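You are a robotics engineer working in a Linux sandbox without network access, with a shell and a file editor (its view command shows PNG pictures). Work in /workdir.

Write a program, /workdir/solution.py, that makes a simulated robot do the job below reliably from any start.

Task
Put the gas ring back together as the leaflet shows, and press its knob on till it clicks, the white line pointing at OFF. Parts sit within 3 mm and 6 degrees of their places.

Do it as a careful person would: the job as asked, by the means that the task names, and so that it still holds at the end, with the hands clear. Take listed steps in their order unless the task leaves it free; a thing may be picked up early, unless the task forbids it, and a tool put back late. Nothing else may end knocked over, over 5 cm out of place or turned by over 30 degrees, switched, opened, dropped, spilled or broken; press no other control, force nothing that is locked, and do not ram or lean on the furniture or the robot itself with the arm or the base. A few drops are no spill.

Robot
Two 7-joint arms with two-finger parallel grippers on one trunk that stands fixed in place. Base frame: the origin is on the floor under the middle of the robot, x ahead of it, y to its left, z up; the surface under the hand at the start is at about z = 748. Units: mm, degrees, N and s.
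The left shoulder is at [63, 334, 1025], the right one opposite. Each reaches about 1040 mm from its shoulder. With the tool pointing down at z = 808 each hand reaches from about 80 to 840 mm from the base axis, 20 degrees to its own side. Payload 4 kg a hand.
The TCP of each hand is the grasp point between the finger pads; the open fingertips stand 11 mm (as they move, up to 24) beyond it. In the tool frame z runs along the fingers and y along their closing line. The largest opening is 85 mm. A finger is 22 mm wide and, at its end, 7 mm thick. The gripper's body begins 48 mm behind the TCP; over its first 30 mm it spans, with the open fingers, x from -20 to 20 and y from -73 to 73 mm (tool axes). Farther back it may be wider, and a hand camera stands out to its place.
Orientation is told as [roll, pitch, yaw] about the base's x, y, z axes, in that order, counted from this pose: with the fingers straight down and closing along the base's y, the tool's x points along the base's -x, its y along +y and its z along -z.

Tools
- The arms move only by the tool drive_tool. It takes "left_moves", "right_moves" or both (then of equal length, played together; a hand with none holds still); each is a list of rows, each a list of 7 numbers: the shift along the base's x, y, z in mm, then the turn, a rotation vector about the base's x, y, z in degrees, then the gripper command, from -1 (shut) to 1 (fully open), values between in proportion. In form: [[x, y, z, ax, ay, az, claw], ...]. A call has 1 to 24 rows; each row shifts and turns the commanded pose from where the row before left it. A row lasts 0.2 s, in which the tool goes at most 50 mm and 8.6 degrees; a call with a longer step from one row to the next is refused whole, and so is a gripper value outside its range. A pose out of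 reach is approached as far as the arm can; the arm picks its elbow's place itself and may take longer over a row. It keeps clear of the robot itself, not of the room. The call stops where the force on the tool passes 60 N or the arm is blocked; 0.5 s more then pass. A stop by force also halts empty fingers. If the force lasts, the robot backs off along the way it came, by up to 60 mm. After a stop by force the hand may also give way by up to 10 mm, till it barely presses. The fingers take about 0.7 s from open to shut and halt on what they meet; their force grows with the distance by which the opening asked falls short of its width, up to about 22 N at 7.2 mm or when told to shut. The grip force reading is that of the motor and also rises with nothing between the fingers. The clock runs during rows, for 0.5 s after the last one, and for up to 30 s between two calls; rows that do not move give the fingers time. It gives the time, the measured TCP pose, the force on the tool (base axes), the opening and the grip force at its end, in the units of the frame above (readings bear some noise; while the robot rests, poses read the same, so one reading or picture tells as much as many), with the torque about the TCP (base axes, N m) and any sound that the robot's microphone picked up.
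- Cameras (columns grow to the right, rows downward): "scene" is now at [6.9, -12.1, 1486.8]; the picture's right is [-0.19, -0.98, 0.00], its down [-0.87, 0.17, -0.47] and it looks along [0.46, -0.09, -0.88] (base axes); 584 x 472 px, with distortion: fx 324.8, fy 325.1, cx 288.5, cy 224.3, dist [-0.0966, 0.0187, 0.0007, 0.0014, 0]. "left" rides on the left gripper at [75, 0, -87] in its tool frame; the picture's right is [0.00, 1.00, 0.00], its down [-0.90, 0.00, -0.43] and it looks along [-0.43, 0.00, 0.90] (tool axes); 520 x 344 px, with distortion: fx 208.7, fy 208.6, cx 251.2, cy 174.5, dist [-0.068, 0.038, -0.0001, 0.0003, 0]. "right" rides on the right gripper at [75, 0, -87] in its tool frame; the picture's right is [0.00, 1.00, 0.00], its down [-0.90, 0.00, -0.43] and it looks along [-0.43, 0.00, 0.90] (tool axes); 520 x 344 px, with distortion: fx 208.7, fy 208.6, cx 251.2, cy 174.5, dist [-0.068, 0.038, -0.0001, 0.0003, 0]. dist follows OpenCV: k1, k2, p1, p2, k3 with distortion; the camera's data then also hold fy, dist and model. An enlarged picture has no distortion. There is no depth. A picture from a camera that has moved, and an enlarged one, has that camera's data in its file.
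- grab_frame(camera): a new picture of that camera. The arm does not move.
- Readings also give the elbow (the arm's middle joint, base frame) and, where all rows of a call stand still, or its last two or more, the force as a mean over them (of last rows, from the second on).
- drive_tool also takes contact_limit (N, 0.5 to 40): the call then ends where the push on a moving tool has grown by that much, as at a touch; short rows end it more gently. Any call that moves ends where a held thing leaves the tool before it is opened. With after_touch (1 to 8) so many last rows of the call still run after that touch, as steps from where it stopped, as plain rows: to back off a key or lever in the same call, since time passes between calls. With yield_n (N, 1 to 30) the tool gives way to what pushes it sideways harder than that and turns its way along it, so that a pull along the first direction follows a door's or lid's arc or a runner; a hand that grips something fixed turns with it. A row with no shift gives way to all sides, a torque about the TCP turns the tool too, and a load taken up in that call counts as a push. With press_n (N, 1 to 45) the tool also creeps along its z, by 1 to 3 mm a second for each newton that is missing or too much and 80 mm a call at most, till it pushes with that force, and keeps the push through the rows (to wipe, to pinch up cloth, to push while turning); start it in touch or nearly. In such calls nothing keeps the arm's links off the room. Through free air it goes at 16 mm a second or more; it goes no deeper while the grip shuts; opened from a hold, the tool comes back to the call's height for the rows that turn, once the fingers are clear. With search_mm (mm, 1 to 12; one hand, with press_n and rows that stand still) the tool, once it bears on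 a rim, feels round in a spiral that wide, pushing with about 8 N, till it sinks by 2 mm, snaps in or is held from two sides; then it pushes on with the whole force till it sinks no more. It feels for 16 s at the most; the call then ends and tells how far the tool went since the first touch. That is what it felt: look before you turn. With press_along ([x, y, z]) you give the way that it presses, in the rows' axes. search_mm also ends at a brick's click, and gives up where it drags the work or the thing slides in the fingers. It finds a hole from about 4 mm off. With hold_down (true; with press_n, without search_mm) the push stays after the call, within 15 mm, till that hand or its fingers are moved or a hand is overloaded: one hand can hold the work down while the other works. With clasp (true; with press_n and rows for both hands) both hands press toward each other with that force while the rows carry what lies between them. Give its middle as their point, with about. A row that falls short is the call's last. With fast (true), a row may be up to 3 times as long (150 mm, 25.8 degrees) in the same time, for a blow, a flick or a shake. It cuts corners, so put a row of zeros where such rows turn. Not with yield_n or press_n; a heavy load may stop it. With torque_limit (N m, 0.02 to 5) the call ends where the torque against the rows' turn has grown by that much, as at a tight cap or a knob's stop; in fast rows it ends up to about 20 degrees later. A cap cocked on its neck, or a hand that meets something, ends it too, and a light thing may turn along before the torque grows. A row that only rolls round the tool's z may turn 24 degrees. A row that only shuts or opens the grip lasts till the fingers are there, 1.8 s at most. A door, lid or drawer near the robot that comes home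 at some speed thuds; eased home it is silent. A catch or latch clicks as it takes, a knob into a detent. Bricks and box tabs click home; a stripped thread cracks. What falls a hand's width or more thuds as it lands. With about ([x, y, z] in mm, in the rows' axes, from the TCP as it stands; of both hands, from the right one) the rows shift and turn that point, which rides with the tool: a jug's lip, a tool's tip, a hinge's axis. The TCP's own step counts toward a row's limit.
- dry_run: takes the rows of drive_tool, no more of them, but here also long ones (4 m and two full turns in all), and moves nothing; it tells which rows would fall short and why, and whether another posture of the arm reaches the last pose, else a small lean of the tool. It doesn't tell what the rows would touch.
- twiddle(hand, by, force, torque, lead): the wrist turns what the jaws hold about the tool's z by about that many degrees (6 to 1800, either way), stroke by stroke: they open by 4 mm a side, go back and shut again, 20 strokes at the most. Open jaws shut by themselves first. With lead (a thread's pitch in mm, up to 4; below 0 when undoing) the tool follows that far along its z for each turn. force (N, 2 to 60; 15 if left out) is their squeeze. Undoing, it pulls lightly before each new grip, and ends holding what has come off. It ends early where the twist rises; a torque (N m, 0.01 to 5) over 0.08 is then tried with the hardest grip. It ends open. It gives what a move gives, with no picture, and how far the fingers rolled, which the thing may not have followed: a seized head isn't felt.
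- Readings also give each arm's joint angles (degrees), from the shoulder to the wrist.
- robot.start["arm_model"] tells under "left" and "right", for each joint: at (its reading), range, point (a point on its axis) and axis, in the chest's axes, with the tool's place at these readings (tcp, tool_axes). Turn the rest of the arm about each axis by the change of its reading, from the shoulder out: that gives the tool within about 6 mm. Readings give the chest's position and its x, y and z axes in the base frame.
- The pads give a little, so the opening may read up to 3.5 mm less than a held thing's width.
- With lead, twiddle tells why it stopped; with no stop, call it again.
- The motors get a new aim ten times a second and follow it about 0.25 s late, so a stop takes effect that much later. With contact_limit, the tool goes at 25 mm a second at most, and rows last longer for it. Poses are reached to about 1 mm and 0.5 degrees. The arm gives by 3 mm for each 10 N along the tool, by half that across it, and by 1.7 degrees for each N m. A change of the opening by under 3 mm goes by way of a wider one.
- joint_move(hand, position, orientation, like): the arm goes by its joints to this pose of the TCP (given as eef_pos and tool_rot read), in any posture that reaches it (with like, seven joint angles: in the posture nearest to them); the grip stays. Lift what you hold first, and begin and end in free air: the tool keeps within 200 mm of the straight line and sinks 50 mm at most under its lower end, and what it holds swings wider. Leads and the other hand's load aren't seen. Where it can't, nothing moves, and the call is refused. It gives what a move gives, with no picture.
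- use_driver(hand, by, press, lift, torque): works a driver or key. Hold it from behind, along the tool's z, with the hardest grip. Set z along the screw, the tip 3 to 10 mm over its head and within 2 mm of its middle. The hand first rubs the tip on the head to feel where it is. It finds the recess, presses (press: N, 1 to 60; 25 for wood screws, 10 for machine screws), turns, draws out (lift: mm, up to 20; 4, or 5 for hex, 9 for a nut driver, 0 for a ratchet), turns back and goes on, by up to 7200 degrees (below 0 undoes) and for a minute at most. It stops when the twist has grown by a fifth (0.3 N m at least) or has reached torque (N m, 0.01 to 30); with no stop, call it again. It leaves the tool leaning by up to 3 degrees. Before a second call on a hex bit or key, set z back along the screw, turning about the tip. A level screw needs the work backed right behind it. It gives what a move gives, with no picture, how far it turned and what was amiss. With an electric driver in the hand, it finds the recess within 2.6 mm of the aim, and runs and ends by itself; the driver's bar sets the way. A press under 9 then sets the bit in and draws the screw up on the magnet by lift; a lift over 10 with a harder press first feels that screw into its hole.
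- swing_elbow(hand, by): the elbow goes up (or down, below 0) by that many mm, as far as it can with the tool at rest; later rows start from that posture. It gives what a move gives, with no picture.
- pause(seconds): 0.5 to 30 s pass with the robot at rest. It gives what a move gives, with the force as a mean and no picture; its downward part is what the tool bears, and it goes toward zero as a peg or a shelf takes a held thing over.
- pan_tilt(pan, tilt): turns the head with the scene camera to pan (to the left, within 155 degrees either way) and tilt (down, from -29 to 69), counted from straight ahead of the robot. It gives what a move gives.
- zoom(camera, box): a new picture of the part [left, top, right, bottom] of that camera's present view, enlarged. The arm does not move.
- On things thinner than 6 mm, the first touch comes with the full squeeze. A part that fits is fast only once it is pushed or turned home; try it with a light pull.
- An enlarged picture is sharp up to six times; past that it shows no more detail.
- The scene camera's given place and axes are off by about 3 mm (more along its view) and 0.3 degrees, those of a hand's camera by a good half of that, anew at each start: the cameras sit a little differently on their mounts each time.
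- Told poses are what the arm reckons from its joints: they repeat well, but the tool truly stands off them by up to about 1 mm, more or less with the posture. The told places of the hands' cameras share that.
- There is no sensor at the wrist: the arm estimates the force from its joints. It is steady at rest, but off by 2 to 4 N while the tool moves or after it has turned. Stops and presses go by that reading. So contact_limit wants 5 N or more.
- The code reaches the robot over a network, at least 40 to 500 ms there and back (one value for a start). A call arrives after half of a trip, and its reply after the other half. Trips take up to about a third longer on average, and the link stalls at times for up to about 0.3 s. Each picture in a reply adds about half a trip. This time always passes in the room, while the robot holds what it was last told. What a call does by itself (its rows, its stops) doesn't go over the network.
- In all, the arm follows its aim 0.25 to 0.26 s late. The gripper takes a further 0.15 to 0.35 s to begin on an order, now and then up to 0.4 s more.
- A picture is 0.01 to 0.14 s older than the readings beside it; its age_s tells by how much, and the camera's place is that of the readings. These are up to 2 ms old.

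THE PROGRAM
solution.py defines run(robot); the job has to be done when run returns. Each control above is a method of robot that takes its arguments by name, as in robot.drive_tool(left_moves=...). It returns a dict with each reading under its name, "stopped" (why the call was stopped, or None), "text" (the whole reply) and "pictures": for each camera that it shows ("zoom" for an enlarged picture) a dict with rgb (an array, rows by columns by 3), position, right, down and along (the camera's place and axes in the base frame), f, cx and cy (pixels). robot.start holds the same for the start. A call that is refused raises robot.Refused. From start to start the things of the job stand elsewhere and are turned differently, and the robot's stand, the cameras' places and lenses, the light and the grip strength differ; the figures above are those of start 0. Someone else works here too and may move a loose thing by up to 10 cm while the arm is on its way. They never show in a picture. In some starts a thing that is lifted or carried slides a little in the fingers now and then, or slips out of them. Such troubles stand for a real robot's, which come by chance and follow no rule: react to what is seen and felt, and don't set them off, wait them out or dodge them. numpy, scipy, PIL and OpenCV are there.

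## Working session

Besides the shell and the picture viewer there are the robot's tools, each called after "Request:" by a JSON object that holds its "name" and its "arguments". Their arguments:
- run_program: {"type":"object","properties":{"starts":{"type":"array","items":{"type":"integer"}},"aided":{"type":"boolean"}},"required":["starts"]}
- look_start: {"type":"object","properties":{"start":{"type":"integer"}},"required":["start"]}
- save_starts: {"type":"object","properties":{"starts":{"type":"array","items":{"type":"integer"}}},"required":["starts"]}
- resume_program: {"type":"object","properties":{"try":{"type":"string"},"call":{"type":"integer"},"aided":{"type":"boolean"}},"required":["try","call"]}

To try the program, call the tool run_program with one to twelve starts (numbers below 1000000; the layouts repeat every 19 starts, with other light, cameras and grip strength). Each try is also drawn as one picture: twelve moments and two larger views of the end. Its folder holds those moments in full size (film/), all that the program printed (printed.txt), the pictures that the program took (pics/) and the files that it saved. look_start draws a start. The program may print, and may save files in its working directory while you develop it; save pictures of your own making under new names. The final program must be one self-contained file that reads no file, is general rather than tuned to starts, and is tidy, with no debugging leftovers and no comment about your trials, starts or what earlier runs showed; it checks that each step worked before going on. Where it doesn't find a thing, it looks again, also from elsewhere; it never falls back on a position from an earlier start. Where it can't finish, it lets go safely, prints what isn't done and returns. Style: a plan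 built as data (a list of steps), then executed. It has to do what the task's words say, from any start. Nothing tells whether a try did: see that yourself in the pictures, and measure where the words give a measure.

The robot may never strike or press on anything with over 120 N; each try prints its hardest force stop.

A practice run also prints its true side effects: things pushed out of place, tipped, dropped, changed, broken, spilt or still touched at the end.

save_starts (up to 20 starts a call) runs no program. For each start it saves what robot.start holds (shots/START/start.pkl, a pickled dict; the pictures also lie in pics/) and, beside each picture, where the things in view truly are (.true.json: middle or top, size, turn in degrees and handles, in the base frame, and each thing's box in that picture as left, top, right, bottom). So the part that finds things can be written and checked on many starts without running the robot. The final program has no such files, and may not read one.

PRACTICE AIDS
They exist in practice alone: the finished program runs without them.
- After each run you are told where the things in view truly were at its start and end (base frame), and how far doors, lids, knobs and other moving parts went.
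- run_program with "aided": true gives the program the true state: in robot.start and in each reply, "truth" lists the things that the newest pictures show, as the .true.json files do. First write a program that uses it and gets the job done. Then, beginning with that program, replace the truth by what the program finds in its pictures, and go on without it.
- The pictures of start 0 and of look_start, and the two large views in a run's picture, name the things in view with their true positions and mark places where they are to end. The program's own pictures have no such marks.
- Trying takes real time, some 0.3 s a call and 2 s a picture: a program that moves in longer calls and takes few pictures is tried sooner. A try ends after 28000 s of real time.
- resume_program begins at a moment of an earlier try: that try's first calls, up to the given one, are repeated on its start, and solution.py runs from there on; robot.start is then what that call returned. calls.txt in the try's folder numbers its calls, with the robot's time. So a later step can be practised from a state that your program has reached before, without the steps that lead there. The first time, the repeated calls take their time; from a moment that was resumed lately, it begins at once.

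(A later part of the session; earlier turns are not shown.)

```bash
cd /workdir && cat src/b_vision.py src/c_plan.py
```

```text
# --------------------------------------------------------------------------------- vision

class View:
    """A picture without distortion and the pose of the camera that took it."""

    def __init__(self, rgb, camera, focal, centre, screen=None):
        self.rgb = rgb.astype(np.float32)
        self.camera, self.eye = camera, camera[:3, 3]
        self.focal, self.centre = focal, np.asarray(centre, float)
        self.screen = screen or Shape()          # what the robot itself puts in the way
        self.size = np.array(rgb.shape[1::-1])
        self._cache = {}

    def project(self, points):
        local = (points - self.eye) @ self.camera[:3, :3]
        return local[..., :2] / np.maximum(local[..., 2:], 1.0) * self.focal + self.centre

    def shows(self, points, border=3):
        pixels = self.project(points)
        return ((pixels > border) & (pixels < self.size - 1 - border)).all(-1)

    def scale(self, point):
        """Pixels to the mm at this point."""
        return self.focal / max((point - self.eye) @ self.camera[:3, 2], 1.0)

    def normals(self, points, tangents):
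        along = self.project(points + 0.1 * tangents) - self.project(points)
        return along[:, ::-1] * (-1, 1) / (norm(along, axis=1, keepdims=True) + 1e-12)

    def reduced(self, factor):
        """This view made smaller by about that factor."""
        level = int(np.clip(round(2 * np.log2(factor)), 0, 8))
        if level and level not in self._cache:
            ratio = 2 ** (-level / 2)
            rgb = cv2.resize(self.rgb, None, fx=ratio, fy=ratio, interpolation=cv2.INTER_AREA)
            self._cache[level] = View(rgb, self.camera, self.focal * ratio,
                                      (self.centre + 0.5) * ratio - 0.5, self.screen)
        return self._cache[level] if level else self

    @property
    def gradients(self):
        """Per pixel: the colour gradient's products xx, xy and yy, and the brightness."""
        if "gradients" not in self._cache:
            smooth = cv2.GaussianBlur(self.rgb, (0, 0), 0.7)
            dx, dy = (cv2.Scharr(smooth, cv2.CV_32F, *order) / 32 for order in ((1, 0), (0, 1)))
            self._cache["gradients"] = np.dstack([(dx * dx).sum(2), (dx * dy).sum(2),
                                                  (dy * dy).sum(2), smooth.mean(2) + 25])
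        return self._cache["gradients"]

    @property
    def edge_maps(self):
        """For each of eight directions: how clearly an edge of that direction passes nearby."""
        if "edges" not in self._cache:
            xx, xy, yy, light = self.gradients.transpose(2, 0, 1)
            power = np.hypot(xx - yy, 2 * xy) / light ** 2
            angle = np.arctan2(2 * xy, xx - yy)
            strength = power / (power + 0.1 ** 2)
            maps = np.array([cv2.GaussianBlur(cv2.dilate(
                strength * np.maximum(np.cos(angle - k * np.pi / 4), 0), np.ones((2, 2))), (0, 0), 0.8)
                for k in range(8)])
            maps -= 0.7 * maps.mean(0)
            maps[:, [0, -1]] = maps[:, :, [0, -1]] = 0
            self._cache["edges"] = maps
        return self._cache["edges"]

    @property
    def colours(self):
        """Per pixel: the logarithms of the brightness and of red over blue."""
        if "colours" not in self._cache:
            rgb = cv2.GaussianBlur(self.rgb, (0, 0), 1.0) + 12
            self._cache["colours"] = np.log(np.dstack([rgb.mean(2), rgb[..., 0] / rgb[..., 2]]))
        return self._cache["colours"]

    def sample(self, image, points):
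        pixels = np.clip(np.rint(self.project(points)).astype(int), 0, self.size - 1)
        return image[pixels[..., 1], pixels[..., 0]]

    def nearest_edges(self, pixels, normals, blur):
        """The signed way from each pixel to the edges near it, and how sure that match is."""
        ways = centred(3 * blur + 1, 0.5)
        spots = (pixels[:, None] + ways[:, None] * normals[:, None]).astype(np.float32)
        xx, xy, yy, light = cv2.remap(self.gradients, spots, None, cv2.INTER_LINEAR).transpose(2, 0, 1)
        nx, ny = normals.T[..., None]
        across = np.maximum(nx * nx * xx + 2 * nx * ny * xy + ny * ny * yy, 0)
        power = np.maximum(across - 3 * (xx + yy - across), 0) / np.maximum(light, 1) ** 2
        across = np.sqrt(across)
        before, here, after = across[:, :-2], across[:, 1:-1], across[:, 2:]
        peak = (here > before) & (here >= after)
        ways = ways[1:-1] + 0.25 * peak * (before - after) / np.minimum(before - 2 * here + after, -1e-9)
        votes = peak * (power / (power + 0.06 ** 2))[:, 1:-1] * np.exp(-0.5 * (ways / blur) ** 2)
        return (votes * ways).sum(1) / (votes.sum(1) + 1e-9), votes.max(1)


@dataclass
class Sighting:
    pose: np.ndarray
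    match: float     # the share of the edges in plain view that the picture confirms
    seen: float      # the share of the edges that is in plain view
    extent: float    # how much edge that is


def exposed(shape, pose, view, cover, stride=1):
    """The outline that lies in the picture with nothing in front of it, and its share of all."""
    points, tangents, weights = shape.outline(pose, view.eye, stride)
    free = view.shows(points) & ~view.screen.hides(points, view.eye, 1.5)
    if cover is not None:
        free &= ~cover.hides(points, view.eye, 0.3)
    return points[free], tangents[free], weights[free], weights[free].sum() / weights.sum()


def fit(shape, pose, view, cover, reach, slack):
    """Pull the shape's edges onto those in the view, from up to about twice reach away.

    Slack says how far the pose may stray along and about the base's axes."""
    start, stiffness = pose, 1 / np.square(np.array(slack, float))
    for blur in [reach / 2 ** k for k in range(8) if reach / 2 ** k > 0.3] + [0.22]:
        points, tangents, weights, seen = exposed(shape, pose, view, cover)
        if len(points) < 10:
            return Sighting(start, 0.0, 0.0, 0.0)
        small = view.reduced(blur * view.scale(points.mean(0)) / 2.2)
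        width = max(blur * small.scale(points.mean(0)), 0.9)
        for _ in range(4):
            pixels, normals = small.project(points), small.normals(points, tangents)
            ways, sure = small.nearest_edges(pixels, normals, width)
            slant = -(normals * (pixels - small.centre)).sum(1) / small.focal
            depth = (points - view.eye) @ view.camera[:3, 2]
            rate = np.c_[normals, slant] @ view.camera[:3, :3].T * (small.focal / depth)[:, None]
            rate = np.c_[rate, np.radians(np.cross(points - pose[:3, 3], rate))]
            trust = weights * sure / (sure + 0.2) / (2 * width) ** 2
            pull = stiffness * np.concatenate(difference(start, pose)) + 1.25 * rate.T @ (trust * ways)
            step = np.linalg.solve(np.diag(stiffness) + rate.T @ (rate * trust[:, None]), pull)
            motion = nudged(pose, step[:3], step[3:]) @ inv(pose)
            pose, points, tangents = motion @ pose, apply(motion, points), tangents @ motion[:3, :3].T
            if abs(step).max() < 0.04 * blur:
                break
    confirmed, total = (np.linalg.det(normals.T * share @ normals) for share in (weights * sure, weights))
    match = np.sqrt(abs(confirmed) / (total + 1e-3))         # so both directions count alike
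    return Sighting(pose, match, seen, weights.sum())


def best_fit(shape, poses, view, cover, reach, slack, up=Z, bias=0.0015):
    """The fit that matches best, less the bias for each degree of tilt away from up."""
    return max((fit(shape, pose, view, cover, reach, slack) for pose in poses),
               key=lambda found: found.match - bias * angle_between(found.pose[:3, 2], up),
               default=Sighting(np.eye(4), 0.0, 0.0, 0.0))


def agreement(shape, pose, offsets, view, grain, cover=None):
    """For each offset of the pose: how well its edges show at about grain mm a pixel."""
    view = view.reduced(grain * view.scale(pose[:3, 3]))
    stride = 1 + len(shape.edges) // 250
    points, tangents, weights, seen = exposed(shape, pose, view, cover, stride)
    if seen < 0.1:
        return np.zeros(len(offsets))
    normals = view.normals(points, tangents)
    bins = np.rint(np.arctan2(normals[:, 1], normals[:, 0]) * 8 / np.pi).astype(int) % 8
    steps = (offsets @ view.camera[:3, :3]).astype(np.float32)
    local = ((points - view.eye) @ view.camera[:3, :3]).astype(np.float32)
    zoom = view.focal / (local[:, 2] + steps[:, 2:])
    columns, rows = (np.clip((local[:, k] + steps[:, k:k + 1]) * zoom + float(view.centre[k] + 0.5),
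                             0, int(view.size[k]) - 1).astype(np.int32) for k in (0, 1))
    full = shape.edges[::stride, 10].sum()
    return view.edge_maps[bins, rows, columns] @ weights / np.sqrt(weights.sum() * full)


def scan(shape, poses, offsets, view, grain, cover=None, keep=3):
    """Try each pose at each offset and return the best."""
    scores = [agreement(shape, pose, offsets, view, grain, cover) for pose in poses]
    order = sorted(range(len(poses)), key=lambda k: -scores[k].max())[:keep]
    return [nudged(poses[k], offsets[scores[k].argmax()]) for k in order if scores[k].any()]


def contrast(view, places, probe):
    """How well a round patch at each place stands out in colour from what lies all round it."""
    tint, rings = probe
    image = view.colours @ np.array(tint, np.float32)
    steps = np.array([[view.sample(image, places + on * way + height * Z)
                       - view.sample(image, places + off * way + height * Z)
                       for way in compass(12)] for on, off, height in rings])
    return np.sort(np.tanh(steps / 0.45).mean(0), axis=0)[1:9].mean(0)


def peaks(places, scores, count):
    """The places with the highest scores, well apart from each other."""
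    found, scores = [], scores.copy()
    while len(found) < count and scores.max() > 0.3:
        best = scores.argmax()
        distance = norm(places - places[best], axis=1)
        found.append(places[(scores > scores[best] - 0.05) & (distance < 15)].mean(0))
        scores[distance < 26] = 0
    return np.reshape(found, (-1, 3))


def camera_pose(picture):
    pose = shift(*picture["position"])
    left, _, right = np.linalg.svd(np.array([picture[k] for k in ("right", "down", "along")]).T)
    pose[:3, :3] = left @ right
    return pose


def enlarge(robot, name, lens, camera, points):
    """An enlarged picture of these points from the camera with this lens and pose."""
    height, width = lens["rgb"].shape[:2]
    local = apply(inv(camera), points)
    flat = np.clip(local[:, :2] / np.maximum(local[:, 2:], 1.0), -1.3, 1.3)
    square = (flat ** 2).sum(1, keepdims=True)
    k1, k2 = lens["dist"][:2]
    pixels = flat * (1 + k1 * square + k2 * square ** 2) * lens["f"] + (lens["cx"], lens["cy"])
    size = np.array([width, height])
    low, high = np.clip(pixels.min(0), 0, size - 1), np.clip(pixels.max(0), 0, size - 1)
    half = np.maximum((high - low) / 2, size / 13)
    middle = np.clip((low + high) / 2, half, size - 1 - half)
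    box = [int(v) for v in np.rint([*(middle - half), *(middle + half)])]
    return robot.zoom(camera=name, box=box)["pictures"]["zoom"]


# -------------------------------------------------------------------------- parts and plan

DOWN = turn(Y * 180)
GREY, DARK, BRASS = (-0.5, -1.0), (-1.0, -0.3), (0.0, 1.0)


@dataclass(frozen=True, eq=False)
class Grip:
    tool: np.ndarray     # the tool's pose in the part's frame
    width: float         # the opening that holds the part
    opening: float       # the opening to come and to leave with
    cost: float


def grips(width, opening, tip, angles, offsets=((0, 0),), leans=(0, 10, 20), cost=0.0):
    """Grips with the fingertips that high, turned round the part and leaning in its plane."""
    result = []
    for angle, offset, lean in product(angles, offsets, sorted({*leans, *np.negative(leans)})):
        overhead = max(lean - 10, 0) / 6         # from right above, the camera cannot tell tilt
        for rise in sorted({share * 11 * np.sin(np.radians(abs(lean))) for share in (0.3, 1.0)}):
            tool = (turn(Z * angle) @ shift(*offset, tip + rise) @ turn(Y * lean) @ DOWN
                    @ shift(z=-fingertip(width)))
            result.append(Grip(tool, width, opening,
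                               cost + abs(lean) / 15 + overhead + (rise / 2.5) ** 2))
    return result


@dataclass(frozen=True, eq=False)
class Part:
    name: str
    shape: Shape
    radius: float
    height: float
    period: float        # the turn after which it looks the same; 0 if it is round
    tilts: tuple         # how far it may lie tilted
    probe: tuple         # its tint, and (radius on it, radius off it, height) to compare at
    grips: list

    def surround(self, pose, margin):
        """Points that enclose the part at this pose."""
        ring = compass(12) * (norm(self.shape.edges[:, :2], axis=1).max() + margin)
        return apply(pose, np.vstack([ring - Z * margin / 2, ring + Z * (self.height + margin / 2)]))

    def aligned(self, pose, model):
        """Of the poses that look like this one, the one that is turned most like the model."""
        angle = heading(inv(pose) @ model)
        return pose @ turn(Z * (angle - wrapped(angle, self.period) if self.period else angle))

    def spots(self, views, places):
        """The places, out of these, at which the views show something like this part."""
        scores = np.zeros(len(places))
        for view in views:
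            shown = view.shows(places, 0)
            if shown.any():
                middle = places[shown].mean(0)
                edges = np.max([agreement(self.shape, shift(*middle) @ turn(Z * angle),
                                          places[shown] - middle, view, 3.0)
                                for angle in range(0, self.period % 360 or 1, 15)], axis=0)
                score = contrast(view, places[shown], self.probe) + 4 * edges
                scores[shown] = np.maximum(scores[shown], score)
        return peaks(places, scores, 25)

    def locate(self, view, guess, cover, reach, depth=4.0):
        """Its pose within reach of the guessed place, however it is turned and tilted."""
        grain, middle = max(1.0, self.radius / 40), shift(z=self.height / 2)
        slack = (10, 10, depth, 10, 10, 10)
        turns = np.arange(0, self.period or 1, np.clip(220 * grain / self.radius, 5, 15))
        tilts = [Z * 0] + [way * tilt for tilt in self.tilts for way in compass(tilt // 2 + 3)]
        place = shift(*(guess @ middle)[:3, 3])
        poses = [place @ turn(tilt) @ turn(Z * angle) @ inv(middle)
                 for tilt, angle in product(tilts, turns)]
        offsets = lattice(centred(reach, 1.4 * grain), centred(reach, 1.4 * grain), [0])
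        poses = scan(self.shape, [guess] + poses, offsets, view, 1.2 * grain, cover, keep=10)
        found = best_fit(self.shape, [guess] + poses, view, cover, 1.3 * grain, slack)
        found = self.retilted(view, found, cover, slack, Z, 0.0015)
        found = self.respun(view, found, cover, slack, 180)
        return replace(found, pose=self.aligned(found.pose, guess))

    def follow(self, view, guess, cover, tool):
        """Its pose when it may have slid and swivelled between the fingers of this tool."""
        grain, slack, up = max(0.8, self.radius / 60), (5,) * 6, guess[:3, 2]
        pivot = tool @ shift(z=15)
        poses = [pivot @ turn(Y * swivel) @ turn(Z * roll) @ inv(pivot) @ guess
                 for swivel, roll in product(centred(36, 3), centred(6 * (self.radius > 40), 3))]
        offsets = lattice(centred(10, grain), [0], centred(10, grain)) @ tool[:3, :3].T
        poses = scan(self.shape, poses, offsets, view, grain, cover, keep=4)
        found = best_fit(self.shape, [guess] + poses, view, cover, 1.2 * grain, slack, up, 0.003)
        found = self.retilted(view, found, cover, slack, up, 0.003)
        found = self.respun(view, found, cover, slack, 24)
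        return replace(found, pose=self.aligned(found.pose, guess))

    def retilted(self, view, found, cover, slack, up, bias):
        """A disc looks alike at two tilts: try the other one, and the expected one, too."""
        top, axis = shift(z=0.7 * self.height), found.pose[:3, 2]
        sight = view.eye - found.pose[:3, 3]
        mirrored = 2 * (axis @ sight) / (sight @ sight) * sight - axis
        poses = [nudged(found.pose @ top, spin=turn_between(axis, other)) @ inv(top)
                 for other in (axis, up, mirrored) if angle_between(other, up) < 50]
        return best_fit(self.shape, poses, view, cover, 0.9, slack, up, bias)

    def respun(self, view, found, cover, slack, reach):
        """The sighting with the turn about the part's own axis that shows the most of it."""
        if self.period < 360 or not found.seen:
            return found
        poses = [found.pose @ turn(Z * angle) for angle in centred(reach, 3)]
        offsets = lattice(centred(2.1, 0.7), centred(2.1, 0.7), [0])
        fits = [fit(self.shape, pose, view, cover, 0.8, slack)
                for pose in scan(self.shape, poses, offsets, view, 0.7, cover)]
        return max([found] + fits, key=lambda other: (other.match - 0.2) * other.extent ** 0.5)


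ALL_ROUND, QUARTERS, FAR_LEANS = range(0, 360, 15), range(0, 360, 90), (0, 10, 20, 30, 40)
CASE, BODY, BOARD, LEAFLET = case_shape(), body_shape(), board_shape(), leaflet_shape()
DISH = Part("drip dish", dish_shape(), 78, 13.4, 0, (6, 12), (GREY, [(60, 95, 4), (60, 28, 2)]),
            grips(4.3, 20, 5.5, ALL_ROUND, ((0, 76.5), (0, -76.5)), (0, 8, 16)))
HEAD = Part("burner head", head_shape(), 28, 22, 360, (12, 24), (GREY, [(22, 48, 14)]),
            grips(56.0, 71, 3.0, range(135, 226, 15), leans=FAR_LEANS)
            + grips(56.0, 71, 3.0, range(-45, 46, 15), leans=FAR_LEANS, cost=4)
            + grips(34.4, 48, 16.8, ALL_ROUND, leans=(0,), cost=8))
CROWN = Part("flame crown", crown_shape(), 29, 17, 0, (12, 24), (BRASS, [(24, 42, 12)]),
             grips(58.1, 71, 2.0, ALL_ROUND, leans=FAR_LEANS))
CAP = Part("burner cap", cap_shape(), 28.5, 11, 0, (10, 20), (DARK, [(10, 40, 8), (22, 40, 8)]),
           grips(56.9, 70, 1.6, ALL_ROUND, leans=(0, 10, 20, 30)))
SUPPORT = Part("pan support", support_shape(), 103, 62, 90, (4,),
               (DARK, [(98, 116, 22), (98, 80, 22)]),
               grips(68.9, 85, 47.0, QUARTERS, ((0, 68.4), (0, -68.4)), (0, 10)))
TRIVET = Part("trivet", trivet_shape(), 48, 12, 90, (8, 16), (GREY, [(45, 60, 9), (45, 30, 9)]),
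              grips(6.0, 19, 2.5, QUARTERS, ((19, 0), (-19, 0))))
KNOB = Part("knob", knob_shape(), 17, 28, 360, (12, 24, 36), (DARK, [(11, 30, 12)]),
            grips(10.8, 26, 15.0, [180], leans=(0, 10, 20, 30))
            + grips(10.8, 26, 15.0, [0], leans=(0, 10, 20, 30), cost=4)
            + grips(32.5, 46, 4.0, ALL_ROUND, leans=FAR_LEANS, cost=8))
SEARCH_ORDER = (DISH, SUPPORT, CROWN, HEAD, TRIVET, CAP, KNOB)


@dataclass(frozen=True, eq=False)
class Step:
    part: Part
    seat: np.ndarray     # the part's place in the body's frame
    entry: float         # how far over the seat it meets what guides it
    on: Part = None      # the part that centres it, if not the body
    press: tuple = ()    # the forces with which to press it on, in turn, till it clicks


PLAN = [
    Step(DISH, shift(), entry=8),
    Step(HEAD, shift(z=8.2) @ turn(Z * -90), entry=27),
    Step(CROWN, shift(z=23.7), entry=6, on=HEAD),
    Step(CAP, shift(z=35.7), entry=6, on=CROWN),
    Step(SUPPORT, turn(Z * 45), entry=4),
    Step(TRIVET, shift(z=54.3), entry=8, on=SUPPORT),
    Step(KNOB, shift(*SHAFT, 2), entry=12, press=(20, 30, 40)),
]
```

```bash
cd /workdir && cat src/d_hand.py src/z_debug.py
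```

```text
# ------------------------------------------------------------------------------------ arms

UPPER_ARM, FOREARM, WRIST_TO_TCP = 420.0, 314.0, 309.5
MOUNT = shift(75, 0, -87) @ turn(Y * -25.5) @ turn(Z * 90)
REST_HEIGHT, CRUISE_HEIGHT = 1050.0, 945.0


class Setback(Exception):
    """Something went wrong that another attempt may mend."""


def at_height(pose, height):
    return nudged(pose, Z * (height - pose[2, 3]))


def backed(tool, way):
    return tool @ shift(z=-way)


def attitude(tool):
    """The tool's turn about the vertical, and its tilt away from straight down."""
    yaw = heading(tool @ DOWN)
    return yaw, difference(tool, turn(Z * yaw) @ DOWN)[1]


class Hand:
    """One arm with its gripper and camera."""

    def __init__(self, robot, side):
        self.robot, self.side, self.sign = robot, side, 1 if side == "left" else -1
        self.reading, self.lens = robot.start, robot.start["pictures"][side]
        self.shoulder = np.add(robot.start["chest position"], (63, 334 * self.sign, 0))
        self.mount, self.opening, self.resting = MOUNT, FULL_OPENING, False
        self.offset = np.zeros(3)                # from the told TCP to the one the camera implies
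        self.offset = difference(camera_pose(self.lens) @ inv(MOUNT), self.pose)[0]
        self.aim = self.pose                     # the commanded pose, from which rows count
        self.heard = ""

    def read(self, name):
        return self.reading[f"{self.side}_{name}"]

    @property
    def pose(self):
        pose = shift(*(self.read("eef_pos") + self.offset))
        pose[:3, :3] = Rotation.from_euler("xyz", self.read("tool_rot"), degrees=True).as_matrix()
        return pose @ DOWN

    def wrist(self, tool):
        return apply(tool, -WRIST_TO_TCP * Z) - self.shoulder

    def bearing(self, tool):
        x, y, _ = self.wrist(tool)
        return np.degrees(np.arctan2(y, x))

    def twist(self, tool):
        """About how far the last joint is turned from the middle of its range."""
        return wrapped(heading(tool @ DOWN) - self.bearing(tool) - 180)

    def strain(self, tool):
        """How near to its limits the arm comes at this pose, with the elbow up."""
        wrist = self.wrist(tool)
        span = norm(wrist)
        if not 240 < span < 728:
            return np.inf
        way = wrist / span
        up = (Z - way * way[2]) / norm(way[:2])
        along = (UPPER_ARM ** 2 - FOREARM ** 2 + span ** 2) / (2 * span)
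        forearm = wrist - along * way - np.sqrt(UPPER_ARM ** 2 - along ** 2) * up
        level_bend = np.degrees(np.arcsin(way @ (forearm / FOREARM - tool[:3, 2]) / 2)) * 2
        excess = np.array([(330 - span) / 35, (span - 660) / 25, (10 - level_bend) / 10,
                           (angle_between(forearm, tool[:3, 2]) - 95) / 10,
                           (260 - norm((wrist + self.shoulder)[:2])) / 35])
        return (np.maximum(excess, 0) ** 2).sum() + (self.twist(tool) / 125) ** 6 + span / 600

    def path(self, goals, stride, spin):
        """Evenly spaced poses from here through the goals, turning the way the wrist allows."""
        poses = [self.aim]
        joint = -self.sign * self.read("joint angles")[6]
        twist = joint + wrapped(self.twist(poses[0]) - joint)
        for goal in goals:
            start = poses[-1]
            (yaw, tilt), (goal_yaw, goal_tilt) = attitude(start), attitude(goal)
            swing, carried = wrapped(goal_yaw - yaw), self.bearing(goal) - self.bearing(start)
            if abs(swing) + abs(carried) > 25:
                swing = self.twist(goal) - twist + carried
            twist += swing - carried
            count = int(max(norm(goal[:3, 3] - start[:3, 3]) / stride,
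                            np.hypot(swing, norm(goal_tilt - tilt)) / spin)) + 1
            for share in np.arange(1, count + 1) / count:
                poses.append(shift(*(start + share * (goal - start))[:3, 3])
                             @ turn(tilt + share * (goal_tilt - tilt))
                             @ turn(Z * (yaw + share * swing)) @ DOWN)
        return poses

    def rows(self, poses):
        claw = float(min(self.opening / 42.5 - 1, 1))
        return [[*map(float, np.concatenate(difference(after, before))), claw]
                for before, after in zip(poses, poses[1:])]

    def drive(self, poses, **options):
        """Go along the poses; return why the arm stopped, or None."""
        rows, self.resting = self.rows(poses), False
        for first in range(0, len(rows), 24):
            moves = {f"{self.side}_moves": rows[first:first + 24]}
            self.reading = self.robot.drive_tool(**moves, **options)
            self.heard += self.reading.get("heard") or ""
            if self.reading["stopped"]:
                self.aim = self.pose
                if "left the tool" in self.reading["stopped"]:
                    raise Setback("it slipped out of the fingers")
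                return self.reading["stopped"]
            self.aim = poses[min(first + 24, len(rows))]
        return None

    def reaches(self, goals):
        rows = self.rows(self.path(goals, 1000, 70))
        return "fall short" not in self.robot.dry_run(**{f"{self.side}_moves": rows})["text"]

    def move(self, *goals, stride=40.0):
        """Go through free air and settle at the last goal."""
        for legs, tolerance in ((goals, 3.0), (goals[-1:], 8.0)):
            poses = self.path(legs, stride, 7.5)
            stopped = self.drive(poses + poses[-1:] * (len(poses) > 4))
            step, spin = difference(self.pose, goals[-1])
            miss = max(norm(step), 2 * norm(spin))
            if miss < tolerance and not stopped:
                self.aim = nudged(self.aim, 0.2 * step, 0.2 * spin)
                return
            self.aim = self.pose
            if stopped or miss > 30:
                break
        raise Setback(f"the {self.side} hand did not get there: {stopped or 'out of reach'}")

    def feel(self, goal, stride, force):
        """Go slowly toward the goal; return the way that is left if a touch stopped it."""
        start = self.aim
        way = difference(goal, start)[0]
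        stopped = self.drive(self.path([goal], stride, 2), contact_limit=force)
        if not stopped:
            return 0.0
        left = np.clip(difference(goal, self.pose)[0] @ way / (way @ way + 1e-9), 0, 1)
        if "on the row's line" in stopped:
            self.aim[:3, 3] = goal[:3, 3] - left * way
        return left * norm(way)

    def ease(self):
        """Stop pressing down, without lifting."""
        sunk = self.pose[2, 3] - self.aim[2, 3]
        if sunk > 1:
            self.drive([self.aim, nudged(self.aim, Z * (sunk - 0.5))])

    def open_to(self, opening):
        self.opening = opening
        self.drive([self.aim] * 2)

    def withdraw(self, opening):
        """Open the fingers and draw them back from what they were round."""
        self.ease()
        self.open_to(opening)
        self.move(backed(self.aim, 12), stride=4)
        self.move(backed(self.aim, 35), stride=12)

    def holds(self, grip):
        return self.opening == 0 and abs(self.read("grip_width") - grip.width) < 2.8

    def rest(self):
        """Go out to the hand's own side, clear of the work and of the head camera's view."""
        if not self.resting:
            goal = shift(380, 580 * self.sign, REST_HEIGHT) @ turn(Z * (180 + 38 * self.sign)) @ DOWN
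            self.move(at_height(self.pose, max(self.pose[2, 3], CRUISE_HEIGHT + 40)), goal)
            self.resting = True

    def look(self, points):
        """An enlarged picture of these points."""
        picture = enlarge(self.robot, self.side, self.lens, self.pose @ self.mount, points)
        tool = camera_pose(picture) @ inv(MOUNT)
        self.offset = self.offset + 0.5 * difference(tool, self.pose)[0]
        fingers = Shape((gripper_shape(round(self.read("grip_width"))), tool))
        view = View(picture["rgb"], tool @ self.mount, picture["f"], (picture["cx"], picture["cy"]),
                    fingers)
        return view, tool

    def calibrate(self):
        """Learn from the open finger pads where the camera really sits."""
        pads = pad_shape()
        view, tool = self.look(apply(self.pose, pads.edges[:, :3] * (1.3, 1.15, 1.3)))
        view.screen = Shape()
        found = fit(pads, tool, view, None, 2.0, (3, 3, 3, 0.1, 0.1, 0.1))
        if found.match > 0.55:
            self.mount = inv(found.pose) @ view.camera
        return found.match > 0.55




# ---- development only
import time as _time, pickle as _pickle, sys as _sys, os as _os
np.set_printoptions(precision=2, suppress=True, linewidth=200)
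_LOG = open('log.txt', 'w'); _N = [0]; _REC = []; _T = [0.0]
def _log(*a):
    print(f'[{_T[0]:6.1f}]', *a, file=_LOG); _LOG.flush()
def _draw(view, items, cover=None):
    im = cv2.resize(view.rgb.astype(np.uint8), None, fx=1.5, fy=1.5, interpolation=cv2.INTER_CUBIC)
    for shape, pose in items:
        pts = exposed(shape, pose, view, cover)[0]
        for u, v in (view.project(pts) + .5) * 1.5 - .5:
            cv2.circle(im, (int(round(u * 8)), int(round(v * 8))), 6, (255, 0, 0), -1, cv2.LINE_AA, 3)
    return im
def _att(t): return round(attitude(t)[0]), np.rint(attitude(t)[1][:2])
def _ps(p): return f'{p[:3,3]} yaw {heading(p):.1f} tilt {angle_between(p[:3,2],Z):.1f}'
def _save(tag, view, shape, found, cover, guess=None):
    _N[0] += 1; name = f'v{_N[0]:03d}_{tag}'.replace(' ', '_')
    _os.makedirs('dbg', exist_ok=True)
    cv2.imwrite(f'dbg/{name}.jpg', _draw(view, [(shape, found.pose)], cover)[..., ::-1])
    _pickle.dump(dict(rgb=view.rgb.astype(np.uint8), camera=view.camera, focal=view.focal, centre=view.centre, screen=view.screen.__dict__,
                      cover=cover and cover.__dict__, shape=shape.__dict__, pose=found.pose, guess=guess, match=found.match, seen=found.seen), open(f'dbg/{name}.pkl', 'wb'))
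    _log('  see', name, f'match {found.match:.2f} seen {found.seen:.2f}', _ps(found.pose), *(() if guess is None else ('d', *difference(found.pose, guess))))
def _wrap(cls, name):
    def deco(f):
        orig = getattr(cls, name)
        setattr(cls, name, lambda *a, **k: f(orig, *a, **k))
    return deco
_IN = [0]
@_wrap(Part, 'locate')
def _(o, self, view, guess, cover, *a, **k):
    _IN[0] += 1; r = o(self, view, guess, cover, *a, **k); _IN[0] -= 1; _save('locate ' + self.name, view, self.shape, r, cover, guess); return r
@_wrap(Part, 'follow')
def _(o, self, view, guess, cover, *a, **k):
    _IN[0] += 1; r = o(self, view, guess, cover, *a, **k); _IN[0] -= 1; _save('follow ' + self.name, view, self.shape, r, cover, guess); return r
_best_fit = best_fit
def best_fit(shape, poses, view, cover, *a, **k):
    r = _best_fit(shape, poses, view, cover, *a, **k)
    if not _IN[0]: _save('thing', view, shape, r, cover, poses[0] if len(poses) else None)
    return r
_fit = fit
def fit(shape, pose, view, cover, *a):
    r = _fit(shape, pose, view, cover, *a)
    if _sys._getframe(1).f_code.co_name == 'inspect': _save('inspect', view, shape, r, cover, pose)
    return r
@_wrap(Hand, 'drive')
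def _(o, self, poses, **k):
    r = o(self, poses, **k); _T[0] = self.reading['t']
    extra = {a: b for a, b in self.reading.items() if not a.startswith(('left', 'right', 'chest', 'head ', 'stopped')) and a not in ('t', 'text', 'pictures', 'stopped', 'truth')}
    _log(self.side[0], len(poses) - 1, k or '', 'at', self.pose[:3, 3], 'err', *difference(self.pose, poses[-1]), 'F', self.read('wrist_force'), 'w', self.read('grip_width'),
         'q', np.rint(self.read('joint angles')).astype(int).tolist(), f'tw {self.twist(self.pose):.0f}', f"elb {self.read('elbow')[2]:.0f}", extra or '', (r or '')[:70])
    return r
@_wrap(Hand, 'reaches')
def _(o, self, goals):
    r = o(self, goals)
    if not r: _log('  dry run', self.side, goals[-4][:3, 3], attitude(goals[-4]), self.robot.dry_run(**{f"{self.side}_moves": self.rows(self.path(goals, 1000, 70))})['text'][:400])
    return r
@_wrap(Hand, 'calibrate')
def _(o, self):
    r = o(self); _log('calibrate', self.side, r, *difference(self.mount, MOUNT)); return r
@_wrap(Job, 'choose')
def _(o, self, step, *a):
    t = _time.process_time(); m = o(self, step, *a); tool = self.loose[step.part] @ m.grip.tool; end = self.seat(step, m.turn) @ m.grip.tool
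    _log('MOVE', step.part.name, m.hand.side, f'gripcost {m.grip.cost:.1f} w {m.grip.width}', 'pick', tool[:3, 3], *_att(tool), f'strain {m.hand.strain(tool):.1f} crowd {crowding(self.obstacles(step.part), tool, m.grip):.1f}',
         'place', *_att(end), f'strain {m.hand.strain(end):.1f} crowd {crowding(self.obstacles(step.part), end, m.grip):.1f} cpu {_time.process_time() - t:.1f}')
    return m
@_wrap(Job, 'misfit')
def _(o, self, step, pose, *a):
    r = o(self, step, pose, *a); _log('  misfit', _sys._getframe(2).f_code.co_name, _sys._getframe(3).f_code.co_name, step.part.name, np.array(r)); return r
_si = Setback.__init__
def _init(self, *a): _log('SETBACK', *a); _si(self, *a)
Setback.__init__ = _init
```

```bash
cd /workdir && cat src/e_job.py
```

```text
# ------------------------------------------------------------------------------------- job

BODY_TOP = TABLE_Z + BOARD_HEIGHT + BODY_HEIGHT
ARM_ERROR = 1.4
SURE, LIKELY, FAINT = 0.5, 0.38, 0.3             # how well edges must match
FAR, NEAR = 60.0, 30.0                           # how far from a grip the hand stops to look
ATTEMPTS = 8


@dataclass(frozen=True, eq=False)
class Move:
    """A way to carry out a step."""
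    hand: Hand
    grip: Grip
    turn: float          # which of the part's like-looking turns it gets on the seat


@dataclass
class Load:
    """A part in the fingers."""
    part: Part
    move: Move
    held: np.ndarray     # its pose in the tool frame
    source: np.ndarray   # the tool's pose when it was gripped


def crowding(obstacles, tool, grip):
    """How near the gripper comes to the obstacles at this pose and on the way to it."""
    opened = gripper_points(grip.opening)
    points = np.vstack([gripper_points(grip.width), opened, opened[::3] - 25 * Z])
    gaps = obstacles.distance(apply(tool, points))
    near = np.maximum(1 - gaps / 10, 0) ** 2
    return np.inf if gaps.min() < 0.7 else 0.15 * near.sum() + 3 * near.max()


class Job:
    def __init__(self, robot):
        self.robot = robot
        self.hands = [Hand(robot, "left"), Hand(robot, "right")]
        self.body = self.board = self.leaflet = None
        self.loose = {}                          # part: pose in the base frame
        self.placed = {}                         # part: pose in the body's frame
        self.hints = {}                          # part: where it was last seen or let go
        self.scene_error = np.zeros(3)           # from the head camera's places to the hands'
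        self.prepared = False
        self.load = None

    # ------------------------------------------------------------------------- the world

    def assembly(self, but=None):
        parts = [(part.shape, pose) for part, pose in self.placed.items() if part is not but]
        return Shape((BODY, np.eye(4)), *parts)

    def case(self):
        """The assembly with only those edges that tell how the body is turned."""
        shape = self.assembly()
        shape.edges = CASE.edges
        return shape

    def obstacles(self, but=None):
        things = [(part.shape, pose) for part, pose in self.loose.items() if part is not but]
        if self.leaflet is not None:
            things.append((LEAFLET, self.leaflet))
        return Shape((self.assembly(but), self.body), *things)

    def over_ground(self, points, margin):
        """How far the lowest point is over the table or the board, taken that much wider."""
        heights = points[:, 2] - TABLE_Z
        if self.board is not None:
            inside = abs(apply(inv(self.board), points)[:, :2]) < BOARD_HALF + margin
            heights = heights - BOARD_HEIGHT * inside.all(1)
        return heights.min()

    def grounded(self, part, pose, way):
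        """The pose moved a little along that way, so that the part rests on the ground."""
        lying_flat = angle_between(pose[:3, 2], Z) < 3
        for depth in centred(14, 0.5):
            lowered = nudged(pose, way * depth / -way[2])
            points = lowered[None, :3, 3] if lying_flat else apply(lowered, part.shape.edges[:, :3])
            if self.over_ground(points, 4 if lying_flat else -4) < 0.5:
                return lowered
        return pose

    def seat(self, step, angle=0.0):
        """The part's place in the base frame, centred on the part that carries it."""
        centre = self.placed[step.on][:2, 3] if step.on else (0, 0)
        return self.body @ shift(*centre) @ step.seat @ turn(Z * angle)

    # ------------------------------------------------------------------ the head camera

    def scene(self, points):
        camera = nudged(camera_pose(self.lens), self.scene_error)
        picture = enlarge(self.robot, "scene", self.lens, camera, points)
        return View(picture["rgb"], nudged(camera_pose(picture), self.scene_error), picture["f"],
                    (picture["cx"], picture["cy"]))

    def clear_view(self, pan=0, tilt=58):
        """Take the arms out of the head camera's way, and turn it."""
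        for hand in self.hands:
            hand.rest()
        self.robot.pan_tilt(pan=pan, tilt=tilt)
        self.lens = self.robot.grab_frame(camera="scene")["pictures"]["scene"]

    def survey(self, wanted):
        """Find the body and all that is not yet on it, from several sides if need be."""
        self.hints.update(self.loose)
        self.loose = {}
        for pan, tilt in ((0, 58), (-25, 52), (25, 52), (0, 68)):
            self.clear_view(pan, tilt)
            if self.find_furniture():
                self.find_parts(wide=pan != 0)
                if wanted in self.loose:
                    return
        raise Setback("the gas ring is not in sight" if self.body is None else "it is not in sight")

    def find_furniture(self):
        """Find the body, the board under it and the leaflet behind it."""
        view = self.scene(np.vstack([lattice((150, 800), (-650, 650), [TABLE_Z]),
                                     lattice([1000], (-400, 400), [1020])]))

        def search(shape, middle, turns, reach, grain, cover=None):
            offsets = lattice(*[centred(way, 1.3 * grain) for way in reach], [0])
            poses = scan(shape, [middle @ turn(Z * angle) for angle in turns], offsets, view, grain,
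                         cover, keep=6)
            found = best_fit(shape, poses, view, cover, grain, (10, 10, 0.1, 0.1, 0.1, 5))
            return found.pose if found.match > FAINT and found.seen > 0.3 else None

        body = search(self.case(), shift(520, 0, BODY_TOP), range(0, 360, 4), (240, 330), 5)
        if body is None:
            return False
        self.body, cover = at_height(body, BODY_TOP), Shape((self.assembly(), body))
        x, y, _ = apply(body, (-35, 0, 0))
        board = search(BOARD, shift(x, y, TABLE_Z + BOARD_HEIGHT), centred(20, 1), (150, 150), 5, cover)
        self.board = self.board if board is None else at_height(board, TABLE_Z + BOARD_HEIGHT)
        leaflet = search(LEAFLET, shift(x + 240, y, TABLE_Z), centred(30, 2), (160, 240), 7, cover)
        self.leaflet = self.leaflet if leaflet is None else leaflet
        return True

    def find_parts(self, wide):
        """Look closely at what resembles a missing part, till each is found."""
        x, y, _ = apply(self.body, (-35, 0, 0))
        depth, length = (330, 750) if wide else (260, 560)
        tiles = [self.scene(lattice((x - depth, x + depth), (y + side - 260, y + side + 260), [TABLE_Z]))
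                 for side in np.linspace(260 - length, length - 260, 4 if wide else 3)]
        ground = lattice(x + centred(depth, 4), y + centred(length, 4), [TABLE_Z + 9])
        ground = ground[BODY.distance(apply(inv(self.body), ground + 30 * Z)) > 0]
        on_top = apply(self.body, lattice(centred(144, 4) - 35, centred(124, 4), (2, 30, 58)))

        def guesses(part, cover):
            if part in self.hints:
                yield self.hints[part]
            for places in (ground, on_top):
                spots = part.spots(tiles, places)
                hidden = cover.hides(spots + Z * 12, tiles[0].eye, 5 * (part.radius < 40))
                yield from (shift(*spot) for spot in spots[~hidden][:5])

        for part in SEARCH_ORDER:
            if part in self.placed or part in self.loose:
                continue
            cover, best = self.obstacles(), Sighting(None, LIKELY, 0, 0)
            for guess in guesses(part, cover):
                found = part.locate(self.scene(part.surround(guess, 32)), guess, cover, 15)
                if found.match > best.match and found.seen > 0.3:
                    best = found
                if best.match > SURE:
                    break
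            if best.pose is not None:
                self.loose[part] = self.grounded(part, best.pose, best.pose[:3, 3] - tiles[0].eye)

    def inspect(self):
        """Look at the whole ring again; return the parts that have left their seats."""
        view = self.scene(apply(self.body, lattice((-190, 120), (-130, 130), (0, 70))))
        self.body = fit(self.assembly(), self.body, view, None, 2.5, (5, 5, 5, 0.1, 0.1, 2)).pose
        astray = []
        for step in PLAN[:len(self.placed)]:
            part, pose = step.part, self.body @ self.placed[step.part]
            view = self.scene(part.surround(pose, 15))
            found = fit(part.shape, pose, view, self.obstacles(part), 1.0, (2, 2, 0.1, 0.5, 0.5, 3))
            aside, _, tilt, twist = self.misfit(step, found.pose)
            if found.seen > 0.3 and (found.match < 0.3 or aside > 3 or max(tilt, twist) > 6):
                astray.append(part)
        return astray

    # ----------------------------------------------------------------- the hand cameras

    def measure_body(self, hand, around, cover=None, reach=0.0):
        """Measure the body with what is on it, in a picture of the place around that point."""
        assembly = self.assembly()
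        points = apply(self.body, np.vstack([compass(12) * 112, compass(8) * 45 + around]))
        view, _ = hand.look(points)
        if exposed(assembly, self.body, view, cover)[3] < 0.03:
            return
        offsets = lattice(centred(reach, 2), centred(reach, 2), [0])
        poses = [self.body] + scan(assembly, [self.body], offsets, view, 2.0, cover, keep=int(reach > 0))
        found = best_fit(assembly, poses, view, cover, 1.4, (8, 8, 3, 0.3, 0.3, 3))
        case = fit(self.case(), found.pose, view, cover, 0, (0.01,) * 6)
        if found.match < FAINT or (case.match < FAINT and case.extent > 40):
            raise Setback("the gas ring is not where it was")
        sight, error = apply(found.pose, around) - view.eye, found.pose[2, 3] - BODY_TOP
        excess = error - np.clip(error, -ARM_ERROR, ARM_ERROR)       # pictures tell depth least well
        self.body = nudged(found.pose, -excess * sight / sight[2])

    def measure_loose(self, hand, part, guess):
        view, _ = hand.look(part.surround(guess, 22))
        found = part.locate(view, guess, self.obstacles(part), 14, depth=8)
        if found.match < LIKELY or found.seen < 0.25:
            raise Setback("it is not where it was")
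        return found.pose

    def measure_near(self, hand, part, guess):
        """The part's pose in or just before the fingers, and the tool's pose at that moment."""
        view, tool = hand.look(part.surround(guess, 10))
        found = part.follow(view, guess, self.obstacles(part), tool)
        if found.match < LIKELY:
            raise Setback("it is not between the fingers as it should be")
        return found.pose, tool

    def prepare(self):
        """Calibrate the hand cameras, and the head camera against one of them."""
        for hand in self.hands:
            if hand.mount is MOUNT:
                hand.calibrate()
        over = shift(*apply(self.body, (-40, 0, 0))[:2], CRUISE_HEIGHT)
        hand = min(self.hands, key=lambda h: norm(over[:3, 3] - h.shoulder + (0, 100 * -h.sign, 0)))
        hand.move(*self.route(hand, over @ turn(Z * (180 + hand.bearing(over @ DOWN))) @ DOWN))
        before = self.body
        self.measure_body(hand, (*SHAFT, 0), reach=16)
        error = difference(self.body, before)[0] * (1, 1, 0)
        if norm(error) < 16:
            self.scene_error = self.scene_error + error
            self.loose = {part: nudged(pose, error) for part, pose in self.loose.items()}
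            self.board, self.leaflet = (pose if pose is None else nudged(pose, error)
                                        for pose in (self.board, self.leaflet))
        self.prepared = True

    # ------------------------------------------------------------------------- planning

    def route(self, hand, goal, load=None):
        """Goals for going up, across and down, clear of everything."""
        points, start = gripper_points(FULL_OPENING)[::2], hand.aim
        lowest = max(goal[2, 3], start[2, 3] + 30 if load else CRUISE_HEIGHT)
        if load:
            points = np.vstack([points, apply(load.held, load.part.shape.edges[::3, :3])])
        obstacles = self.obstacles()
        for rise, back in sorted(product(range(0, 181, 15), (0, 60, 120)), key=sum):
            first = at_height(start, max(lowest + rise, start[2, 3]))
            across = [first, at_height(goal, lowest + rise)]
            if back:
                across[1:1] = [nudged(pose, -X * back) for pose in across]
            poses = [pose for pose in hand.path(across, 25, 12) if pose[2, 3] > lowest + rise - 0.1]
            if all(obstacles.distance(apply(pose, points)).min() > 14 for pose in poses):
                return across + [goal]
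        raise Setback("there is no clear way for the arm")

    def hover(self, step, height):
        """The tool's pose with the held part that high over its seat."""
        return nudged(self.seat(step, self.load.move.turn), Z * height) @ inv(self.load.held)

    def moves(self, step, failed):
        """The ways to do the step, with the easiest and roomiest first."""
        part = step.part
        pose = self.grounded(part, self.loose[part], -Z)
        obstacles = self.obstacles(part)
        turns = np.arange(0, 360, part.period or 15)

        def effort(hand, grip):
            tool = pose @ grip.tool
            way, spin = difference(backed(tool, FAR), hand.aim)
            return (grip.cost + max(hand.strain(tool), hand.strain(backed(tool, FAR)))
                    + min((norm(way) + norm(spin)) / 40, 1)
                    + sum(1.5 for other, before in failed
                          if other is hand and norm(difference(tool, before)[1]) < 25))

        picks = [(effort(hand, grip), hand, grip) for hand, grip in product(self.hands, part.grips)]
        found, bound = [], np.inf
        for cost, hand, grip in sorted(picks, key=lambda pick: pick[0]):
            if cost >= bound or len(found) > 300:
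                break
            tool = pose @ grip.tool
            points = apply(tool, np.vstack([gripper_points(grip.width), gripper_points(grip.opening)]))
            if self.over_ground(points, 1) < 0.5:
                continue
            cost += sum(1.5 for margin in (3, 5, 8) if self.over_ground(points, margin) < 0.5)
            cost += crowding(obstacles, tool, grip)
            seats = [(hand.strain(backed(self.seat(step, angle) @ grip.tool, 45)), angle) for angle in turns]
            for strain, angle in sorted(seats)[:8]:
                if cost + strain < bound:
                    total = cost + strain + crowding(obstacles, self.seat(step, angle) @ grip.tool, grip)
                    found += [(total, Move(hand, grip, angle))] * bool(total < np.inf)
                    bound = min(bound, total + 6)
        return [move for _, move in sorted(found, key=lambda entry: entry[0])]

    def choose(self, step, failed):
        """The best move that the arm can really make."""
        tried = []
        for move in self.moves(step, failed):
            tool = self.loose[step.part] @ move.grip.tool
            if any(hand is move.hand and norm(difference(tool, other)[1]) < 14 for hand, other in tried):
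                continue
            tried.append((move.hand, tool))
            for hand in self.hands:
                if hand is not move.hand:
                    hand.rest()
            end = self.seat(step, move.turn) @ move.grip.tool
            top = end[2, 3] + 50
            goals = self.route(move.hand, backed(tool, FAR)) + [tool, at_height(tool, top), at_height(end, top), end]
            if move.hand.reaches(goals):
                return move
            if len(tried) > 25:
                break
        raise Setback("neither hand can grip it and bring it to its place")

    # --------------------------------------------------------------------------- acting

    def approach(self, step, failed):
        """Bring the open fingers just over the part, following it if it is not where it was."""
        part, way = step.part, FAR
        for _ in range(6):
            if way == FAR:
                move = self.choose(step, failed)
            hand, expected = move.hand, self.loose[part]
            hand.opening, goal = move.grip.opening, backed(expected @ move.grip.tool, way)
            offset, spin = difference(goal, hand.pose)
            if norm(offset) < 45 and norm(spin) < 30:
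                hand.move(goal, stride=15)
            else:
                hand.move(*self.route(hand, goal))
            self.loose[part] = self.measure_loose(hand, part, expected)
            offset, spin = difference(self.loose[part], expected)
            steady = norm(offset) < 9 and norm(spin) < 7
            if steady and way == NEAR:
                break
            way = NEAR if steady else FAR
        return move

    def pick(self, step, move):
        part, hand, grip = step.part, move.hand, move.grip
        goal = self.loose[part] @ grip.tool
        if norm(difference(backed(goal, NEAR), hand.pose)[0]) > 2:
            hand.move(backed(goal, NEAR - 2), stride=10)
        try:
            if hand.feel(goal, 4, 10) > 2.5:
                hand.feel(goal, 2, 10)
            self.loose[part], tool = self.measure_near(hand, part, self.loose[part])
            goal = self.loose[part] @ grip.tool
            offset, spin = difference(goal, tool)
            if norm(offset) > 6 or norm(spin) > 8:
                raise Setback("the fingers did not get round it")
            if norm(offset) > 1:
                hand.feel(nudged(hand.aim, difference(goal, hand.aim)[0]), 2, 10)
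            held = inv(hand.pose) @ self.loose[part]
            hand.open_to(0)
            if not hand.holds(grip):
                raise Setback("the fingers missed it")
        except Setback:
            hand.withdraw(grip.opening)
            raise
        self.load = Load(part, move, held, hand.aim)
        self.hints[part] = self.loose.pop(part)

    def gauge(self, step):
        """Measure the held part and the body; return how far the part is from its seat."""
        load, hand = self.load, self.load.move.hand
        if not hand.holds(load.move.grip):
            raise Setback("it slipped out of the fingers")
        pose, tool = self.measure_near(hand, step.part, hand.pose @ load.held)
        load.held = inv(tool) @ pose
        self.measure_body(hand, step.seat[:3, 3], Shape((step.part.shape, pose)))
        return self.misfit(step, pose)

    def misfit(self, step, pose):
        """The part's way from its seat: sideways, upward, in tilt and in turn."""
        seat = self.seat(step)
        local = inv(seat) @ step.part.aligned(pose, seat)
        return norm(local[:2, 3]), local[2, 3], angle_between(local[:3, 2], Z), abs(heading(local))

    def line_up(self, step):
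        """Bring the held part right over its seat."""
        hand, grip = self.load.move.hand, self.load.move.grip
        for height in (7, 5, 3.5, 2.5):
            if angle_between(inv(self.load.held)[:3, 2], grip.tool[:3, 2]) > 16:
                raise Setback("it has swivelled in the fingers")
            hand.move(self.hover(step, step.entry + height), stride=10)
            aside, _, tilt, twist = self.gauge(step)
            if aside < 0.6 and tilt < 1.2 and twist < 0.5 * 98 / (step.part.radius + 40):
                return

    def lower(self, step, height):
        """Lower the held part toward that height over its seat, till a touch really stops it."""
        hand, before = self.load.move.hand, np.inf
        for _ in range(3):
            left = hand.feel(self.hover(step, height), 1.5, 8)
            if left < 3 or left > before - 2 or self.gauge(step)[2] > 4:
                break
            before = left
        return left < 3

    def press_home(self, step):
        """Press the held part on, harder each time; return whether it clicked."""
        hand = self.load.move.hand
        hand.heard = ""
        entered = self.lower(step, 5)
        for force in step.press:
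            if entered and not re.search("snap|click", hand.heard):
                hand.feel(self.hover(step, -0.55 * force), 1.2, force)
        hand.ease()
        return bool(re.search("snap|click", hand.heard))

    def place(self, step):
        """Carry the held part over, set it on its seat and let go."""
        hand = self.load.move.hand
        hand.move(nudged(hand.aim, 20 * Z), stride=7)
        high = self.hover(step, max(step.entry + 18, 48 - step.seat[2, 3]))
        hand.move(*self.route(hand, high, self.load), stride=25)
        self.gauge(step)
        for _ in range(4):
            self.line_up(step)
            if step.press and self.press_home(step):
                return self.let_go()
            if not step.press:
                self.lower(step, -0.8)
            aside, up, tilt, _ = self.gauge(step)
            if not step.press and aside < 2 and up < 2.5 and tilt < 3.5:
                return self.let_go()
            hand.move(at_height(hand.aim, hand.pose[2, 3] + step.entry + 8 - up), stride=5)
            self.gauge(step)
        raise Setback("it does not go onto its seat")

    def let_go(self):
        load, self.load = self.load, None
        self.loose[load.part] = load.move.hand.pose @ load.held
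        load.move.hand.withdraw(load.move.grip.opening)

    def check(self, step, hand):
        """Look whether the part sits in its place, and count it to the assembly if so."""
        part = step.part
        pose = self.loose[part] = self.measure_near(hand, part, self.loose[part])[0]
        self.measure_body(hand, step.seat[:3, 3], Shape((part.shape, pose)))
        aside, up, tilt, twist = self.misfit(step, pose)
        if aside > 2.5 or not -4.5 < up < 2.5 or tilt > 3.5 or twist > 4:
            return False
        local = inv(self.body) @ self.loose.pop(part)
        self.placed[part] = shift(*local[:2, 3], step.seat[2, 3]) @ turn(Z * heading(local))
        return True

    def put_back(self):
        """Set a part that is still held down where it came from."""
        if self.load and self.load.move.hand.holds(self.load.move.grip):
            hand = self.load.move.hand
            hand.move(*self.route(hand, nudged(self.load.source, 30 * Z), self.load), stride=25)
            hand.feel(self.load.source, 2, 8)
            self.let_go()
        self.load = None

    def attempt(self, step, failed):
        """Try a step once; failed collects the grips that have been tried for it."""
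        if not self.prepared:
            self.prepare()
        move = self.approach(step, failed)
        failed.append((move.hand, self.loose[step.part] @ move.grip.tool))
        on_seat = self.misfit(step, self.loose[step.part])[0] < 5
        if on_seat and not step.press and self.check(step, move.hand):
            return
        self.pick(step, move)
        self.place(step)
        if not self.check(step, move.hand):
            raise Setback("it does not sit right")

    def carry_out(self, step):
        """Do a step, looking afresh after each setback; return whether it is done."""
        failed = []
        for count in range(ATTEMPTS):
            try:
                if count or step.part not in self.loose:
                    self.put_back()
                    self.survey(step.part)
                self.attempt(step, failed)
                return True
            except (Setback, self.robot.Refused) as setback:
                print(f"{step.part.name}: {setback}")
        return False

    def finish(self):
        """Let go, take the hands away and return the parts that sit in their places."""
        astray = []
        try:
            self.put_back()
            self.clear_view()
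            astray = self.inspect() if self.placed else []
        except (Setback, self.robot.Refused) as setback:
            print(setback)
        return [part for part in self.placed if part not in astray]


def run(robot):
    job = Job(robot)
    for step in PLAN:
        if not job.carry_out(step):
            break
    done = job.finish()
    missing = [step.part.name for step in PLAN if step.part not in done]
    print("Not done: " + ", ".join(missing) if missing else "The gas ring is put together.")
```

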